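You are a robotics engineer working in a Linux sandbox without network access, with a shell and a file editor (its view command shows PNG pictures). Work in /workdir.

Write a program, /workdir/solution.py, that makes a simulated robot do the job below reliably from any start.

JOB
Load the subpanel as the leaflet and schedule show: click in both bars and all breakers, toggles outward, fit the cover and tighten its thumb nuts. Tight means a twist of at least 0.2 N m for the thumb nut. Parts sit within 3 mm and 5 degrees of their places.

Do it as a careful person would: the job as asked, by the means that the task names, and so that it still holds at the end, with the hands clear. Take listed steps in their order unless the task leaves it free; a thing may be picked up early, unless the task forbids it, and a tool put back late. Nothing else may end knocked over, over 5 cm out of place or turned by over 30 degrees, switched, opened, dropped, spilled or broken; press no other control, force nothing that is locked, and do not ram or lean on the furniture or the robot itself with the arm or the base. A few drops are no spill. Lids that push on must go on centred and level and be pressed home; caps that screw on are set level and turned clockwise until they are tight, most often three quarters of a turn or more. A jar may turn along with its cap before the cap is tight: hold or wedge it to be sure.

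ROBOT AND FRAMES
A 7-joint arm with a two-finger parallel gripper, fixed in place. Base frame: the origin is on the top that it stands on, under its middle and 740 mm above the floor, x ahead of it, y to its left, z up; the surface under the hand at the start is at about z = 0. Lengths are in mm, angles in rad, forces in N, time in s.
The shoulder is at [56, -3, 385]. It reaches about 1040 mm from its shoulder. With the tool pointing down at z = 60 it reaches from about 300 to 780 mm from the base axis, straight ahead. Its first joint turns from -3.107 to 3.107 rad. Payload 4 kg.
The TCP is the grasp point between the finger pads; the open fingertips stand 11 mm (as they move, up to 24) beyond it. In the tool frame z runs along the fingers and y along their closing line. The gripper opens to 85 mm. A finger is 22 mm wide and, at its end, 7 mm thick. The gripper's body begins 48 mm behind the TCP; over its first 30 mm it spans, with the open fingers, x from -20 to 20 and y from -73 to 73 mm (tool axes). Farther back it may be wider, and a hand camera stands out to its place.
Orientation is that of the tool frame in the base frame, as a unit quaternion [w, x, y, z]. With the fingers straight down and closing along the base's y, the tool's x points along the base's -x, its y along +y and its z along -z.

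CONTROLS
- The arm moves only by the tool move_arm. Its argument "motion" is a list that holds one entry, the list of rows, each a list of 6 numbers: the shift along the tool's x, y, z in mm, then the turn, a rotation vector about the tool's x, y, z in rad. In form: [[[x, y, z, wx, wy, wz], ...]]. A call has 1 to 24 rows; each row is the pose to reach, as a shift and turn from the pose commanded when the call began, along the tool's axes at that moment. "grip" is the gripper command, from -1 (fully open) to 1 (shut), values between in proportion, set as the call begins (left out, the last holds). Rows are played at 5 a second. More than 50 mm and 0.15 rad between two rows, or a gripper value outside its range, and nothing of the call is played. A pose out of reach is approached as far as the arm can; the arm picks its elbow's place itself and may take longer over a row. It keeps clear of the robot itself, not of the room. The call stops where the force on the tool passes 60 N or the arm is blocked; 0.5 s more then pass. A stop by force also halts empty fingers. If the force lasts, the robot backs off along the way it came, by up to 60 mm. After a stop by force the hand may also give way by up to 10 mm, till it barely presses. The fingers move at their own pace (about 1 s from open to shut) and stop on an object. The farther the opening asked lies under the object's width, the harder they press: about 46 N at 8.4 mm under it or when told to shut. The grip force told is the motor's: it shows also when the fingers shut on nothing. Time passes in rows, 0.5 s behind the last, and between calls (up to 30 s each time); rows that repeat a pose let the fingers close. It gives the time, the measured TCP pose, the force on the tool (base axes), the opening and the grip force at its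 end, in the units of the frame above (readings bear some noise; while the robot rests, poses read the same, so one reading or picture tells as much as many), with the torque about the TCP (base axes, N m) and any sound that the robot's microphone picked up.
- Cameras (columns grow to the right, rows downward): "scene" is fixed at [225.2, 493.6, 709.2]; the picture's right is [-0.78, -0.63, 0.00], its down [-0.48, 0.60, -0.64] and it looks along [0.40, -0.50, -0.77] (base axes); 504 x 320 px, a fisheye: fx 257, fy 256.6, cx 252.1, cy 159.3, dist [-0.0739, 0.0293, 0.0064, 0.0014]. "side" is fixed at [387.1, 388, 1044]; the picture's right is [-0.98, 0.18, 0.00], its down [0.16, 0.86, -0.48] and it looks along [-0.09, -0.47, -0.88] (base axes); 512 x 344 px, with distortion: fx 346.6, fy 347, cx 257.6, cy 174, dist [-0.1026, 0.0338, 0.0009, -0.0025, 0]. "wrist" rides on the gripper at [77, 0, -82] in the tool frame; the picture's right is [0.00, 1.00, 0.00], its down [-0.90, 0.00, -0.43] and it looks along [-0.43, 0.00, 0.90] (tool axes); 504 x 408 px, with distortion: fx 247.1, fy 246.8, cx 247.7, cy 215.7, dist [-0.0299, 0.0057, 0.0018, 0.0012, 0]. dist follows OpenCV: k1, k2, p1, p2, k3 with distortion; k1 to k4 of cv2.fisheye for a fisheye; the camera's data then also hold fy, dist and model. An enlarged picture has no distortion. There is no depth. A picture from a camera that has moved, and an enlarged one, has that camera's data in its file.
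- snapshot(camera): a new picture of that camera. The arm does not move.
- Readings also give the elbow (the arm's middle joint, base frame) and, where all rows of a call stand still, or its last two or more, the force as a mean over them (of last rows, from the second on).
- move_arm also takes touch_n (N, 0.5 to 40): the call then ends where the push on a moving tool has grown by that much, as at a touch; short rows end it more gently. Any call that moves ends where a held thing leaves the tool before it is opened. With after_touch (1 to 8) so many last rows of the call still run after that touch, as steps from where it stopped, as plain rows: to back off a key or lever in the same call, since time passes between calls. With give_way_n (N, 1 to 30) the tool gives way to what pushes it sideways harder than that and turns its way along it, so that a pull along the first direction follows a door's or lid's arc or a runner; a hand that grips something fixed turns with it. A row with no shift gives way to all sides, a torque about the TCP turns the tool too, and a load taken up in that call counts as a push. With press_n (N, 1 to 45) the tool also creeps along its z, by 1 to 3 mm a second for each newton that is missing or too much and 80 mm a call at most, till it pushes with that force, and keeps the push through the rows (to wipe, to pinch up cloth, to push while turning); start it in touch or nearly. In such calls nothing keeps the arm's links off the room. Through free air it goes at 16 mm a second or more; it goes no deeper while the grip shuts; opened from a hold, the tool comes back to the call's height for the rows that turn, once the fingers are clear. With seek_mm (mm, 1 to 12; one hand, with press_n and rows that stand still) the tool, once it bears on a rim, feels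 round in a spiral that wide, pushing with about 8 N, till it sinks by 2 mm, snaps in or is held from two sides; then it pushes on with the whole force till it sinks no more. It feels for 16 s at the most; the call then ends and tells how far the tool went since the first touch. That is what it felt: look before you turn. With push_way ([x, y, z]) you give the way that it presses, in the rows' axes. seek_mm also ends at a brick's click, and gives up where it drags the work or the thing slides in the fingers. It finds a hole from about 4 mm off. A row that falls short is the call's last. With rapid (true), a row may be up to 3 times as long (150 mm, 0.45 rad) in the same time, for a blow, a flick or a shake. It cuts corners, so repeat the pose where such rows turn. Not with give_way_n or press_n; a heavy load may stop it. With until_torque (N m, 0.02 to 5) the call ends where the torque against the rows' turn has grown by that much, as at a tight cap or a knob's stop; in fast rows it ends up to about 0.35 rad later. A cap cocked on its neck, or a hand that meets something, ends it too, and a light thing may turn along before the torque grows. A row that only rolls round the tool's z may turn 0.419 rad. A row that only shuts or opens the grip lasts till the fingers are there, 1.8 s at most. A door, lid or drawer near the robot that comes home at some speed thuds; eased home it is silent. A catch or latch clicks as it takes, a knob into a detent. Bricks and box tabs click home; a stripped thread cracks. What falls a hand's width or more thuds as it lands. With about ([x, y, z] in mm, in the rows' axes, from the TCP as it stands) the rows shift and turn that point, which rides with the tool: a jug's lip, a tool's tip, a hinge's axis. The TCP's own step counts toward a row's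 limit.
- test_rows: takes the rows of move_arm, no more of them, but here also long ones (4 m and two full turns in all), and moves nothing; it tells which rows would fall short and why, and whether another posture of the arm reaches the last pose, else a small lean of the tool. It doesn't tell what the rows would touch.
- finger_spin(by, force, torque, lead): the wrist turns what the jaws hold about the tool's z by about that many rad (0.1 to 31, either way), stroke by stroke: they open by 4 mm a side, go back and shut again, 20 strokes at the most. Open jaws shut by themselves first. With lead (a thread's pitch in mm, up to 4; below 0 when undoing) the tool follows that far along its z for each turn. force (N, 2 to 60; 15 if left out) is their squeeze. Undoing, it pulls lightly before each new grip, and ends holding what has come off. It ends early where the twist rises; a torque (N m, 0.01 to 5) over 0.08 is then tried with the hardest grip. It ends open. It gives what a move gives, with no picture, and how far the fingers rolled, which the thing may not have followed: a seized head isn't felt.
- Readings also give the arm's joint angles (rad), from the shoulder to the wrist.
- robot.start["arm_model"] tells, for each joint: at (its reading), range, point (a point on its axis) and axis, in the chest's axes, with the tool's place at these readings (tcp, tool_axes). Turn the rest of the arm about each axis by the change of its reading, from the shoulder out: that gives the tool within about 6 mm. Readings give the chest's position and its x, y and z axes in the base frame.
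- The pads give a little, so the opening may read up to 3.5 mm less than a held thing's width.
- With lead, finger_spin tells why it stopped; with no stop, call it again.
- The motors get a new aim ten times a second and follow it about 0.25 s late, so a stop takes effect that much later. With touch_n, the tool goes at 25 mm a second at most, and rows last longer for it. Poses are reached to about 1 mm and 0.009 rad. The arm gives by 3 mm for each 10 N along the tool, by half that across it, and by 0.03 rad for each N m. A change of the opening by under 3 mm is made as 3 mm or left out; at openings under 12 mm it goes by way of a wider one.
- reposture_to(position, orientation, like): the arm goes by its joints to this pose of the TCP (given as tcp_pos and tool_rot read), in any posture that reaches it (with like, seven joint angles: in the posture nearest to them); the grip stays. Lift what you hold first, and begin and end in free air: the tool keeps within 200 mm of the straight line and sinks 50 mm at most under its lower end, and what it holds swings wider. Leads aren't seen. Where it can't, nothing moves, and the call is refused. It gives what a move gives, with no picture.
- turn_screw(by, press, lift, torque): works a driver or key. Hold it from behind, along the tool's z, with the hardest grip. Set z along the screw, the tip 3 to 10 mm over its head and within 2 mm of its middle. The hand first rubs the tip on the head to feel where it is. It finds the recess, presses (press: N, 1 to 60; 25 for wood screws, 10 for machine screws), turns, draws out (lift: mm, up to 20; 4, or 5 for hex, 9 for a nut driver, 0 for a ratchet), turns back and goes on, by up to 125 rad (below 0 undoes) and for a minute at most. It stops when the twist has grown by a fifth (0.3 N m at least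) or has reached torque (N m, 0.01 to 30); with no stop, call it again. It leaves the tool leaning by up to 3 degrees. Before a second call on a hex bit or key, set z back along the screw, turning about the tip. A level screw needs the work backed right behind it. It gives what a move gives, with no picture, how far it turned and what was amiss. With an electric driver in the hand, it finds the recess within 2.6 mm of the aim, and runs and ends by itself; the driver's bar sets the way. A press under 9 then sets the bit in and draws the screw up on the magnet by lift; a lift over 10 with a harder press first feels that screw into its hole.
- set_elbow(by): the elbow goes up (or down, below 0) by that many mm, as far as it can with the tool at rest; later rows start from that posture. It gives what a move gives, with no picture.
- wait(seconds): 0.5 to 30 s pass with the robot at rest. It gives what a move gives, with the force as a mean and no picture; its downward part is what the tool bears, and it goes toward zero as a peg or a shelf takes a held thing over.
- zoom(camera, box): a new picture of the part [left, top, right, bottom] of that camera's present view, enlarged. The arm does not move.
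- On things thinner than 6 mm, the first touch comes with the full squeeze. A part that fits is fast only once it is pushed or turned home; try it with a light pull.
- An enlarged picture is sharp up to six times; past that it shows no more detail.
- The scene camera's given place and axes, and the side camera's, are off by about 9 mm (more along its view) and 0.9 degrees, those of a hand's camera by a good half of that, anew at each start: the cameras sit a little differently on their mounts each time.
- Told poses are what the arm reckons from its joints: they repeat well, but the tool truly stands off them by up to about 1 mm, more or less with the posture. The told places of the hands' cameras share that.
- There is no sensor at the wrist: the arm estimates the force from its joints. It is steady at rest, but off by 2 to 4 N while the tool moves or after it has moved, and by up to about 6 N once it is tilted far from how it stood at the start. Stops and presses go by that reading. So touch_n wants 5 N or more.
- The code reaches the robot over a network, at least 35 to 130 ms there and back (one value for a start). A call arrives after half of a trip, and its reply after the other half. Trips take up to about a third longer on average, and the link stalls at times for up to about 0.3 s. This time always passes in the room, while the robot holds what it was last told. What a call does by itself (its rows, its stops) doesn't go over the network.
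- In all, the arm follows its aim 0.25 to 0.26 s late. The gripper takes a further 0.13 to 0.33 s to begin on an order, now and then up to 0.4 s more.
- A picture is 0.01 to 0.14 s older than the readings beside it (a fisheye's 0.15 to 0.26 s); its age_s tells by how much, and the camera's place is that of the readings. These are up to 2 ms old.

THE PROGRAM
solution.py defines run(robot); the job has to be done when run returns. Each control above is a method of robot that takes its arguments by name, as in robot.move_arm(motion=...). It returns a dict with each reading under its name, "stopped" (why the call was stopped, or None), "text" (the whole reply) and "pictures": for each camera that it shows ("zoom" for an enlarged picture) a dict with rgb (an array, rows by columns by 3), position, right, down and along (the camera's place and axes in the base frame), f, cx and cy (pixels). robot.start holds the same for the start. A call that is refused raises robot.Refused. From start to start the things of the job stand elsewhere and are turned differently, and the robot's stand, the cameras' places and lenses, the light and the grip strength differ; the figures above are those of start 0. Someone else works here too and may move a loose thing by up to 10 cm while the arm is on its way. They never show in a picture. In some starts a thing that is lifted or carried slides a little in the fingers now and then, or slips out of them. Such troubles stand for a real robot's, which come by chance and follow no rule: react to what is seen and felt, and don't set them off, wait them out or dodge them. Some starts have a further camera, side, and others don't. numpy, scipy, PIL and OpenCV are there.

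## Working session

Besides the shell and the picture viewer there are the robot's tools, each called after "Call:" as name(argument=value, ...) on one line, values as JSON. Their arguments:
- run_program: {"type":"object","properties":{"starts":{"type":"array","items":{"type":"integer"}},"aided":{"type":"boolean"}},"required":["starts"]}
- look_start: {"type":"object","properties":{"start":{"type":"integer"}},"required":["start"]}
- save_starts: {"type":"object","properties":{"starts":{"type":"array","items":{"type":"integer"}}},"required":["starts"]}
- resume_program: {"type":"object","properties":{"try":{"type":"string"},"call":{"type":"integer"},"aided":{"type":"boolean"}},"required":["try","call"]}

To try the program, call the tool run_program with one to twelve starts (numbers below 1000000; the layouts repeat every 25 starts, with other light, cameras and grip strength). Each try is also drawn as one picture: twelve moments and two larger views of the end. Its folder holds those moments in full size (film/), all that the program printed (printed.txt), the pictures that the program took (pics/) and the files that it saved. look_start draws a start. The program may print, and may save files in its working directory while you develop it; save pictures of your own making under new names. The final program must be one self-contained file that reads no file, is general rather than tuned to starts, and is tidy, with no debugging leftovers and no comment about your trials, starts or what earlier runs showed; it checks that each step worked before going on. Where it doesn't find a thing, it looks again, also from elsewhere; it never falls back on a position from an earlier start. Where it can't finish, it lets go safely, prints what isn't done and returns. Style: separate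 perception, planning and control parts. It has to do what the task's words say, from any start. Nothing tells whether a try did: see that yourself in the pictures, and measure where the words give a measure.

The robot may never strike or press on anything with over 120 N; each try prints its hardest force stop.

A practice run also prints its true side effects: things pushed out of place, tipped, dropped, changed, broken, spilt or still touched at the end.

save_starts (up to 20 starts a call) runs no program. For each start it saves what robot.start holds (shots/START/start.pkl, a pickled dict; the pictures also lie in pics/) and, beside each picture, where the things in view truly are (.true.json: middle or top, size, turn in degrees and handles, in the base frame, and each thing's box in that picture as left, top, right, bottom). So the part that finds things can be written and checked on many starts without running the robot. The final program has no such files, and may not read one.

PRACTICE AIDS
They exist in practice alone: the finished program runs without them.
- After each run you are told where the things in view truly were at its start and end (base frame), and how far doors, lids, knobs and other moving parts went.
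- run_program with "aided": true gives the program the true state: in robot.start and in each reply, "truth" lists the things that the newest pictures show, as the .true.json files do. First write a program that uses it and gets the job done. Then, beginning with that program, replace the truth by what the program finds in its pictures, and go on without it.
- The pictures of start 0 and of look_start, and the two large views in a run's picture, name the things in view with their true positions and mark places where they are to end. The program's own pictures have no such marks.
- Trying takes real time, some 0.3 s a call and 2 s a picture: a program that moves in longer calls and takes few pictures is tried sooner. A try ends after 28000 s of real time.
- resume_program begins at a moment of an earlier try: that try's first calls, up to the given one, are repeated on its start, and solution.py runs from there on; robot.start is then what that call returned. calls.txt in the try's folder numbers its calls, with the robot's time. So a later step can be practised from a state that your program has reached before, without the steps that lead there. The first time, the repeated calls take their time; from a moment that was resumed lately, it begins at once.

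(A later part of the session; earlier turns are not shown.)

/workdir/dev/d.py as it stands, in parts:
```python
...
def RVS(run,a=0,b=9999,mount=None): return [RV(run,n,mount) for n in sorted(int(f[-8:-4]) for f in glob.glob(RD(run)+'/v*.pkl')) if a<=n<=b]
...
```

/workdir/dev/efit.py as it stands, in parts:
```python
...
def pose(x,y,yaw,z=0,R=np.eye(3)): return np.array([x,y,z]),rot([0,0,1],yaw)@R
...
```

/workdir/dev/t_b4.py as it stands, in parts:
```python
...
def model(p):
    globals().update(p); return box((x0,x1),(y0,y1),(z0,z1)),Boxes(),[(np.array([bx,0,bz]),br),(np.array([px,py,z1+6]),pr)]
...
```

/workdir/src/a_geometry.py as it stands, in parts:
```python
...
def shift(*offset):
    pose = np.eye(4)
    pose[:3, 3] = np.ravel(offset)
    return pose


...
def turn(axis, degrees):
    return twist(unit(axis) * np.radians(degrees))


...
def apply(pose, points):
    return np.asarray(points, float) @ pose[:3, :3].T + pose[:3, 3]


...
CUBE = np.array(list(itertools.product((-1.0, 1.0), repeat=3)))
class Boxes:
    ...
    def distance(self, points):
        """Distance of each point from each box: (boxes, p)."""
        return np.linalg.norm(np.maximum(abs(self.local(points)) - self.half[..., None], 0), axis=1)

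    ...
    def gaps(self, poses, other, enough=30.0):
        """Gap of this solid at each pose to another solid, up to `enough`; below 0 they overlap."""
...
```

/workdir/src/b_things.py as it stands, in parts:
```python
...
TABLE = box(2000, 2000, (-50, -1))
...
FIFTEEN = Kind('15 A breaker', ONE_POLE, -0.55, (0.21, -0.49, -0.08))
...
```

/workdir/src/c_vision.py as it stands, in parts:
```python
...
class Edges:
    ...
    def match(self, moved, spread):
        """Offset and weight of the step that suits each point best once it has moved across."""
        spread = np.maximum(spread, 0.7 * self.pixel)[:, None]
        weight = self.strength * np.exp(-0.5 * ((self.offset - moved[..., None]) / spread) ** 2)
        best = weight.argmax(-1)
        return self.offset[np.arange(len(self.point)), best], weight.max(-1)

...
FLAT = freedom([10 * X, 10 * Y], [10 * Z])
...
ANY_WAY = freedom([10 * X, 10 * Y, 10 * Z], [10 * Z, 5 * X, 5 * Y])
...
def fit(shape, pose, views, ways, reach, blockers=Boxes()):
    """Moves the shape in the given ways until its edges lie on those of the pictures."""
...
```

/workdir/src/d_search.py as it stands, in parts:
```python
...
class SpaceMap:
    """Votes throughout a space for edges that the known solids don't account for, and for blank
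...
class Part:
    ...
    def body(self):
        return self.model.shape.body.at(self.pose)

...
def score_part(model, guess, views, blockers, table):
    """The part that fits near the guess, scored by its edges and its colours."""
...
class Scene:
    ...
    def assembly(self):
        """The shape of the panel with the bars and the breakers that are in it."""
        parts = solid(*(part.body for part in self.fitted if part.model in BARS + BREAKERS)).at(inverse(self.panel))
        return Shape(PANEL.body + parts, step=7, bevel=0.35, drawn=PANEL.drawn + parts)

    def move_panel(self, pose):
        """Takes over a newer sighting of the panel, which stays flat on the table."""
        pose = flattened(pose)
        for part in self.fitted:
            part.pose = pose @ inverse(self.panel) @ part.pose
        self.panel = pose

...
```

View /workdir/tmp/m.png

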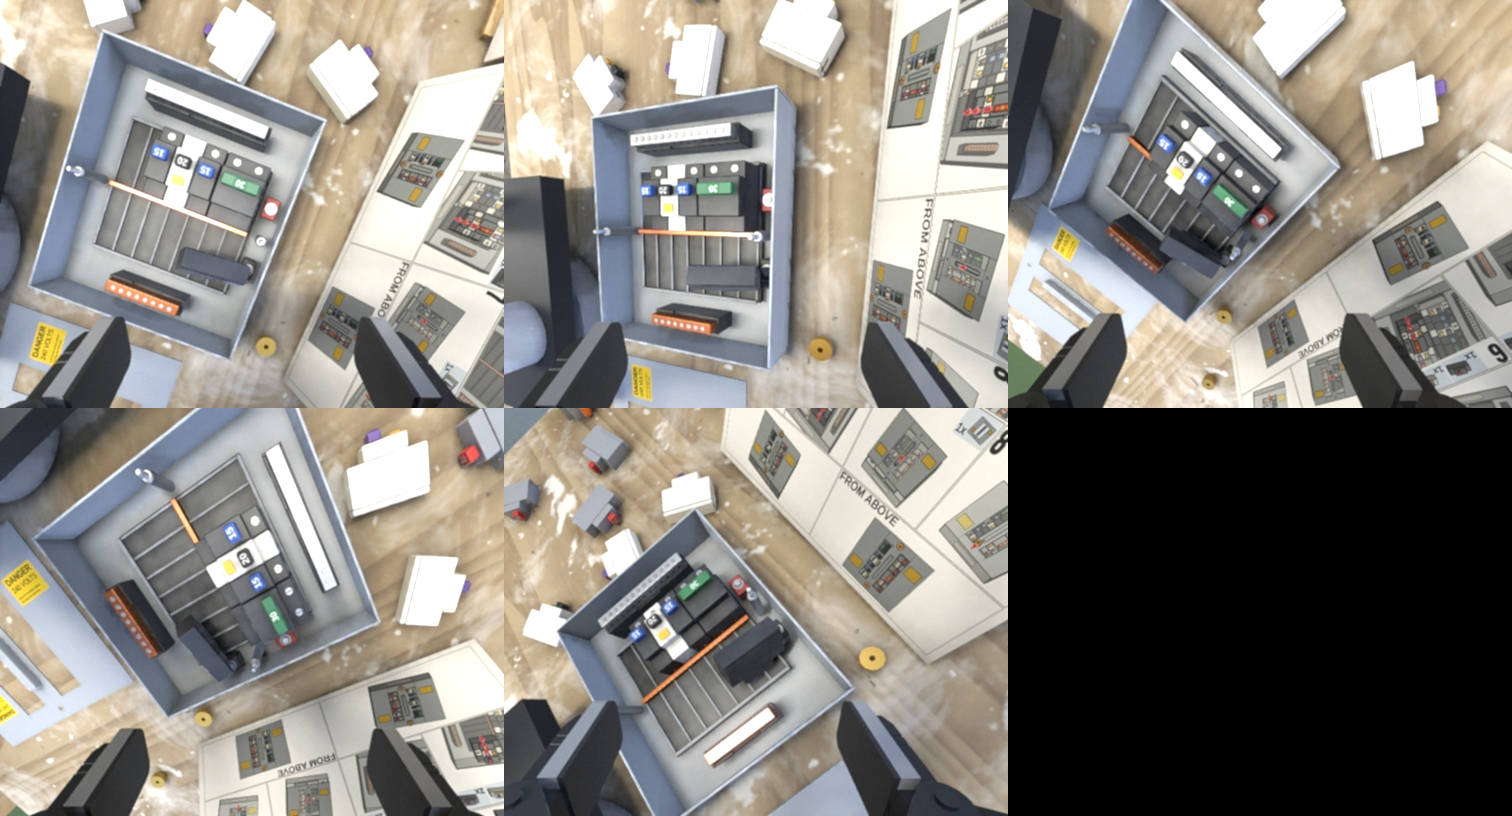

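```bash
cd /workdir; cat > tmp/v1.py <<'EOF'
import sys; sys.path.insert(0,'/workdir/dev')
from d import *
vs=RVS('044_start302',424,433); sc=vs[-1].scene; model=FIFTEEN.model; shape=model.shape
f=fit(sc.assembly(),sc.panel,vs,FLAT,5); sc.move_panel(f.pose)
c=sc.panel[:3,3]+40*Z+CUBE*[150,150,40]; low,high=c.min(0),c.max(0)
solids=sc.solids(); solids = solids[solids.distance((low + high)[None] / 2)[:, 0] < np.linalg.norm(high - low)]
def refit(pose): return fit(shape, fit(shape, pose, vs, ANY_WAY, 5, solids).pose, vs, ANY_WAY, 3, solids)
space = SpaceMap(vs, sc.table, low, high, 3.0, solids)
g=np.array(space.match(shape)[:3000]); g=g[abs(shape.body.gaps(g,solids+TABLE))<8][:120]
F=[refit(p) for p in g]
o=sorted(range(len(F)),key=lambda k:-F[k].weight)
for k in o[:8]: f=F[k]; print(k,apply(f.pose,shape.middle).round(),round(np.degrees(np.arccos(f.pose[2,2]))),f'{f.score:.2f} {f.seen:.2f} {f.weight:.0f}',shape.body.gaps(f.pose,solids+TABLE).round(1),score_part(model,f.pose,vs,solids,sc.table).score)
for y in (0,180):
  for t in (157,-157):
    T=shift(360,91,47)@turn(Z,1+y)@turn(Y,t)@shift(-shape.middle); f=refit(T); print('true',y,t,apply(f.pose,shape.middle).round(),round(np.degrees(np.arccos(f.pose[2,2]))),f'{f.score:.2f} {f.seen:.2f} {f.weight:.0f}',shape.body.gaps(f.pose,solids+TABLE).round(1),score_part(model,f.pose,vs,solids,sc.table).score)
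EOF
python tmp/v1.py; grep -n "^def fit(" -B32 -A50 src/c_vision.py
```

```text
118 [359.  92.  50.] 156 0.42 2.65 270 [-5.1] 0.22960807716499587
96 [360.  92.  50.] 156 0.42 2.65 269 [1.8] 0.2284937378957544
3 [359.  92.  50.] 156 0.42 2.65 267 [1.9] 0.22927148021009558
6 [360.  92.  50.] 156 0.42 2.65 266 [1.7] 0.22735614039758156
1 [359.  92.  50.] 156 0.42 2.65 265 [1.9] 0.22891822787524702
4 [359.  91.  46.] 158 0.40 2.63 215 [-6.2] 0.21665054324995342
15 [359.  91.  46.] 158 0.40 2.63 213 [-6.1] 0.21699455251247196
22 [359.  91.  46.] 158 0.40 2.64 212 [-1.2] 0.2162527681224195
true 0 157 [366.  95.  47.] 153 0.16 2.58 -332 [-3.7] 0.013476679844690337
true 0 -157 [357.  97.  47.] 160 0.32 2.58 54 [-0.9] 0.12916814913932778
true 180 157 [357.  97.  47.] 161 0.32 2.57 59 [-3.9] 0.13162302887148486
true 180 -157 [358.  99.  50.] 159 0.20 2.54 -215 [4.6] 0.0
153-    step = max(reach / 5, 0.8 * np.median(edges.pixel))
154-    ticks = np.arange(-int(reach / step), int(reach / step) + 1) * step
155-    scale = np.percentile(abs(slopes[:, :3]), 95, axis=0) + 1e-3
156-    grid = np.array(list(itertools.product(*[ticks[abs(ticks) <= 3 * s] / s for s in scale])))
157-    some = slice(None, None, len(slopes) // 200 + 1)
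158-    few = Edges(*(column[some] for column in vars(edges).values()))
159-    votes = few.match(grid @ slopes[some, :3].T, 0.6 * step)[1] @ few.length
160-    return np.pad(grid[votes.argmax()], (0, slopes.shape[1] - 3)), step
161-
162-
163-def freedom(shifts, turns):
164-    """The ways that a thing may move, as columns (shift, turn in rad) of their usual size. The
165-    first two shifts and the first turn are the ones that are searched widely."""
166-    columns = [np.r_[v, 0, 0, 0] for v in shifts] + [np.r_[0, 0, 0, np.radians(v)] for v in turns]
167-    columns.insert(2, columns.pop(len(shifts)))
168-    return np.column_stack(columns)
169-
170-
171-FLAT = freedom([10 * X, 10 * Y], [10 * Z])
172-NEARLY_FLAT = freedom([2 * X, 2 * Y, 0.6 * Z], [2 * Z, 0.15 * X, 0.15 * Y])
173-ALMOST_FIXED = freedom([1.5 * X, 1.5 * Y, 1.0 * Z], [0.3 * Z, 0.15 * X, 0.15 * Y])
174-ANY_WAY = freedom([10 * X, 10 * Y, 10 * Z], [10 * Z, 5 * X, 5 * Y])
175-
176-
177-@dataclass
178-class Fit:
179-    pose: np.ndarray
180-    score: float = 0.0      # the share of the visible edges that the pictures bear out
181-    seen: float = 0.0       # how many edge points were visible, against all in the shape's outline
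182-    weight: float = 0.0     # how many pixels of edge speak for it, beyond what chance gives
183-
184-
185:def fit(shape, pose, views, ways, reach, blockers=Boxes()):
186-    """Moves the shape in the given ways until its edges lie on those of the pictures."""
187-    result, total = Fit(pose), np.zeros(ways.shape[1])
188-    for window in [reach] + [w for w in (3.0, 1.2) if w < reach]:
189-        found = [find_edges(shape, result.pose, view, 1.3 * window, blockers) for view in views]
190-        if not any(found):
191-            return Fit(result.pose)
192-        edges = Edges.joined([part for part in found if part])
193-        pivot = apply(result.pose, shape.middle)
194-        slopes = edges.slopes(pivot) @ ways
195-        start, spread = scan(edges, slopes, window) if window == reach > 1.5 else (None, window / 3)
196-        change = settle(edges, slopes, spread, start, total)
197-        total += change
198-        motion = ways @ change
199-        matched = edges.match(slopes @ change, 0.4)[1]
200-        result = Fit(shift(motion[:3]) @ about(pivot, twist(motion[3:])) @ result.pose, matched.mean(),
201-                     len(slopes) / shape.outline.sum(), (matched - 0.3) @ edges.length)
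202-    return result
203-
204-
205-def fit_in_hand(shape, grip, was_up, view, blockers):
206-    """Where a part lies between the pads, and whether it has slid there. Unless it has, its slant and
207-    its height along `was_up` (in its own frame) are known from the table that it was taken off."""
208-    pose, closing = view.tool @ inverse(grip.pose), view.tool[:3, 1]
209-    up = pose[:3, :3] @ was_up
210-    level = np.cross(closing, up)
211-    unmoved = fit(shape, pose, [view], freedom([2 * level, 0.6 * up, 0.5 * closing],
212-                                               [0.15 * closing, 0.3 * up, 0.15 * level]), 4, blockers)
213-    ways = freedom([2 * level, 2 * up, 0.5 * closing], [2.5 * closing, 0.4 * up, 0.4 * level])
214-    pinch = apply(view.tool, (fingertip(grip.width) - 7) * Z)
215-    guesses = [shift(-drop * unit(Z - closing * closing[2])) @ about(pinch, turn(closing, angle)) @ pose
216-               for drop in range(0, 36, 5) for angle in np.r_[-45:46:7.5]]
217-    fits = [fit(shape, guess, [view], ways, 4, blockers) for guess in guesses
218-            if shape.body.at(guess).distance(pinch[None]).min() < 9]
219-    moved = max(fits, key=lambda each: each.weight, default=unmoved)
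220-    distance, angle = difference(moved.pose @ shift(shape.middle), unmoved.pose @ shift(shape.middle))
221-    slid = moved.weight > (1.35 if distance > 3 or angle > 7 else 2.2) * unmoved.weight + 20
222-    return moved if slid else unmoved, slid
223-
224-
225-def sight_panel(guess, view, reach):
226-    """The panel as one picture shows it, within `reach` of the guess and either way round. Its slots
227-    repeat, so the fit begins at many places, and the best of these go on."""
228-    steps, fits = np.arange(-reach, reach + 1, 20), []
229-    starts = [guess @ shift(x, y, 0) for x, y in itertools.product(steps, steps)]
230-    for ways, window, keep in ((FLAT, 12, 5), (ANY_WAY, 6, 4), (ANY_WAY, 4, 1)):
231-        fits = sorted((fit(PANEL, start, [view], ways, window) for start in starts), key=lambda each: -each.weight)
232-        starts = [shift(depth * unit(view.eye - guess[:3, 3])) @ each.pose @ turn(Z, yaw)
233-                  for each in fits[:keep] for depth in (-12, 0, 12) for yaw in (0, 180)]
234-    return fits[0]
235-
```

```bash
cd /workdir; for s in 305 306; do echo == $s; grep -n "DROP\|rummage\|look_for_fallen\|SETBACK\|=====\|SLID" runs/044_start$s/log.txt | sed 's/  */ /g' | cut -d: -f2- | cut -c1-150; done; cat dev/slips.py
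```

```text
== 305
 84 199 fill ===== 0 neutral bar left holder
 100 251 SETBACK it slipped out of the fingers
 100 251 look_for_fallen 
 104 257 look_for_fallen -> 0 cpu=4.4
 117 291 DROPS [3, 12]
 129 305 fill ===== 1 ground bar right holder
 132 309 SETBACK the hand cannot get there
 191 415 fill ===== 2 dryer breaker left column, place 1
 220 461 fill ===== 3 15 A breaker left column, place 2
 249 516 DROP 15 A breaker [ 36. -30. 138.]
 252 520 SETBACK it slipped out of the fingers
 252 520 look_for_fallen 
 256 526 look_for_fallen -> 1 cpu=1.6
 256 526 rummage [282. 64. 0.]
 266 542 fit rummage s=0.60 seen=3.02 [ 0.3 -0.5 -0. -0. -0. -0.1]
 266 542 rummage -> ('<15 A brea [245 60 32] -y s=0.56 g=1.1 mis=0.38/1.25>', np.True_) cpu=36.8
 306 646 SETBACK it slipped out of the fingers
 306 646 look_for_fallen 
 310 652 look_for_fallen -> 0 cpu=3.6
 357 747 SETBACK it slipped out of the fingers
 357 747 look_for_fallen 
 361 752 look_for_fallen -> 1 cpu=4.6
 361 752 rummage [429. -34. 0.]
 371 768 fit rummage s=0.64 seen=2.15 [ 0. -0.1 -0. 0. -0. 0.1]
 371 768 rummage -> ('None', None) cpu=38.7
 371 768 rummage [311. 100. 0.]
 381 813 fit rummage s=0.65 seen=3.11 [-0.1 -0.2 0. -0. -0. -0. ]
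 381 813 rummage -> ('None', None) cpu=38.6
 404 888 fill ===== 4 ground fault breaker left column, place 3
 411 904 SETBACK it is no longer where it was
 430 944 in_hand s=0.83 seen=0.43 w=637 [-0.6 6.6 0. -1.7 -0. -0. ] SLID
 432 946 in_hand s=0.85 seen=0.43 w=625 [-0.5 6.6 0.1 -1.6 0.1 0. ] SLID
 475 1018 fill ===== 5 15 A breaker left column, place 4
 518 1096 fill ===== 6 15 A breaker left column, place 5
 572 1205 SETBACK something is in its way
 589 1234 SETBACK it slipped out of the fingers
 589 1234 look_for_fallen 
 594 1240 look_for_fallen -> 0 cpu=4.2
 611 1272 SETBACK something is in its way
 638 1319 fill ===== 7 ground fault breaker left column, place 6
 687 1405 fill ===== 8 20 A breaker right column, place 1
 714 1449 fill ===== 9 arc fault breaker right column, place 2
 758 1529 fill ===== 10 20 A breaker right column, place 3
 772 1557 in_hand s=0.76 seen=0.39 w=446 [ 0.2 -0.2 0. -7.7 0.1 0. ] SLID
 774 1559 in_hand s=0.75 seen=0.39 w=433 [ 0.2 -0.3 0.1 -7.6 0. -0. ] SLID
 797 1596 fill ===== 11 range breaker right column, place 4
 813 1626 in_hand s=0.42 seen=0.32 w=152 [ 0.1 10.7 -1.8 36.9 -0. -0.1] SLID
 815 1628 in_hand s=0.44 seen=0.40 w=149 [ 0. -5. -1.9 1. -0. -0.1] SLID
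 818 1637 in_hand s=0.40 seen=0.39 w=130 [ -0.1 -9.5 1.4 -12.2 0. -0.2] SLID
 820 1639 in_hand s=0.36 seen=0.39 w=108 [ 0. -8.5 1.4 -11. -0. -0.1] SLID
 822 1642 in_hand s=0.56 seen=0.21 w=195 [ 0.3 -13.4 15.8 -36.9 -0.1 -0. ] SLID
 824 1646 SETBACK it slipped out of the fingers
 824 1646 look_for_fallen 
 828 1650 look_for_fallen -> 0 cpu=3.9
 855 1693 fill ===== 12 arc fault breaker right column, place 5
 890 1775 DROP arc fault breaker [ 40. 34. 150.]
 893 1780 SETBACK it slipped out of the fingers
 893 1780 look_for_fallen 
 897 1784 look_for_fallen -> 1 cpu=1.4
 897 1784 rummage [345. 60. 0.]
 907 1799 fit rummage s=0.61 seen=1.94 [ 0.3 0.2 -0. -0. -0. -0.1]
 907 1799 rummage -> ('<arc fault [303 113 82] -y s=0.59 g=0.9 mis=0.28/0.83>', np.True_) cpu=35.0
 944 1890 fill ===== 13 20 A breaker right column, place 6
 997 1980 SETBACK dev stop
== 306
 76 185 fill ===== 0 neutral bar left holder
 90 234 DROPS [2, 4]
 139 316 fill ===== 1 ground bar right holder
 201 425 fill ===== 2 dryer breaker left column, place 1
 235 495 DROP dryer breaker [-85. 15. 158.]
 238 499 SETBACK it slipped out of the fingers
 238 499 look_for_fallen 
 242 504 look_for_fallen -> 1 cpu=2.9
 242 504 rummage [300. 230. 0.]
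 252 520 fit rummage s=0.58 seen=3.11 [ 0.2 -0.3 0. -0. 0. 0. ]
 252 520 rummage -> ('<dryer bre [297 135 53] -x s=0.43 g=0.8 mis=0.53/1.21>', np.True_) cpu=44.4
 326 685 fill ===== 3 15 A breaker left column, place 2
 336 699 SETBACK the fingers met something
 366 757 in_hand s=0.89 seen=0.26 w=510 [-0.2 1.9 -4.2 -1.5 -0.1 -0.1] SLID
 368 758 in_hand s=0.89 seen=0.26 w=494 [-0.2 1.9 -4.2 -1.5 -0.1 -0.1] SLID
 395 806 fill ===== 4 ground fault breaker left column, place 3
 427 867 DROP ground fault breaker [-16. 54. 166.]
 430 871 SETBACK it slipped out of the fingers
 430 871 look_for_fallen 
 434 876 look_for_fallen -> 1 cpu=3.0
 434 876 rummage [339. 160. 0.]
 444 891 fit rummage s=0.60 seen=2.82 [ 0.3 -0.1 0. -0. 0. 0. ]
 444 891 rummage -> ('<ground fa [250 89 33] +y s=0.71 g=1.1 mis=0.12/0.46>', np.True_) cpu=41.2
 499 1026 fill ===== 5 15 A breaker left column, place 4
 544 1109 fill ===== 6 15 A breaker left column, place 5
 591 1191 fill ===== 7 ground fault breaker left column, place 6
 634 1266 fill ===== 8 20 A breaker right column, place 1
 645 1285 SETBACK the fingers met something
 688 1364 fill ===== 9 arc fault breaker right column, place 2
 727 1428 fill ===== 10 20 A breaker right column, place 3
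 782 1526 fill ===== 11 range breaker right column, place 4
 827 1604 fill ===== 12 arc fault breaker right column, place 5
 853 1647 fill ===== 13 20 A breaker right column, place 6
 894 1715 SETBACK dev stop
import sys,glob,re,numpy as np
for b in sys.argv[1:]:
  for d in sorted(glob.glob(f'/workdir/runs/{b}_*')):
    L=open(d+'/log.txt').read().split('\n'); t0=0; panel=None; n=0
    for i,l in enumerate(L):
        m=re.search(r'measure_panel ->.*array\(\[\s*(\S+?)\s*,\s*(\S+?)\s*,',l)
        if m: panel=np.array([float(m[1]),float(m[2])])
        if 'pick_up ->' in l: t0=float(l.split()[1]); n+=1
        if re.search(r'\d pick_up <',l): tp=l; 
        if 'SETBACK it slipped' in l:
            k=next(j for j in range(i,0,-1) if ' p [' in L[j]); m=re.search(r' p \[\s*(\S+)\s+(\S+)\s+(\S+?)\s*\]',L[k]); p=np.array([float(x) for x in m.groups()])
            print(d.split('/')[-1],l.split()[0],'dt',float(l.split()[1])-t0,'rel panel',(p[:2]-panel).round(),'z',p[2],re.search(r'<(.*?) \[',tp)[1], 'pickups',n)
```

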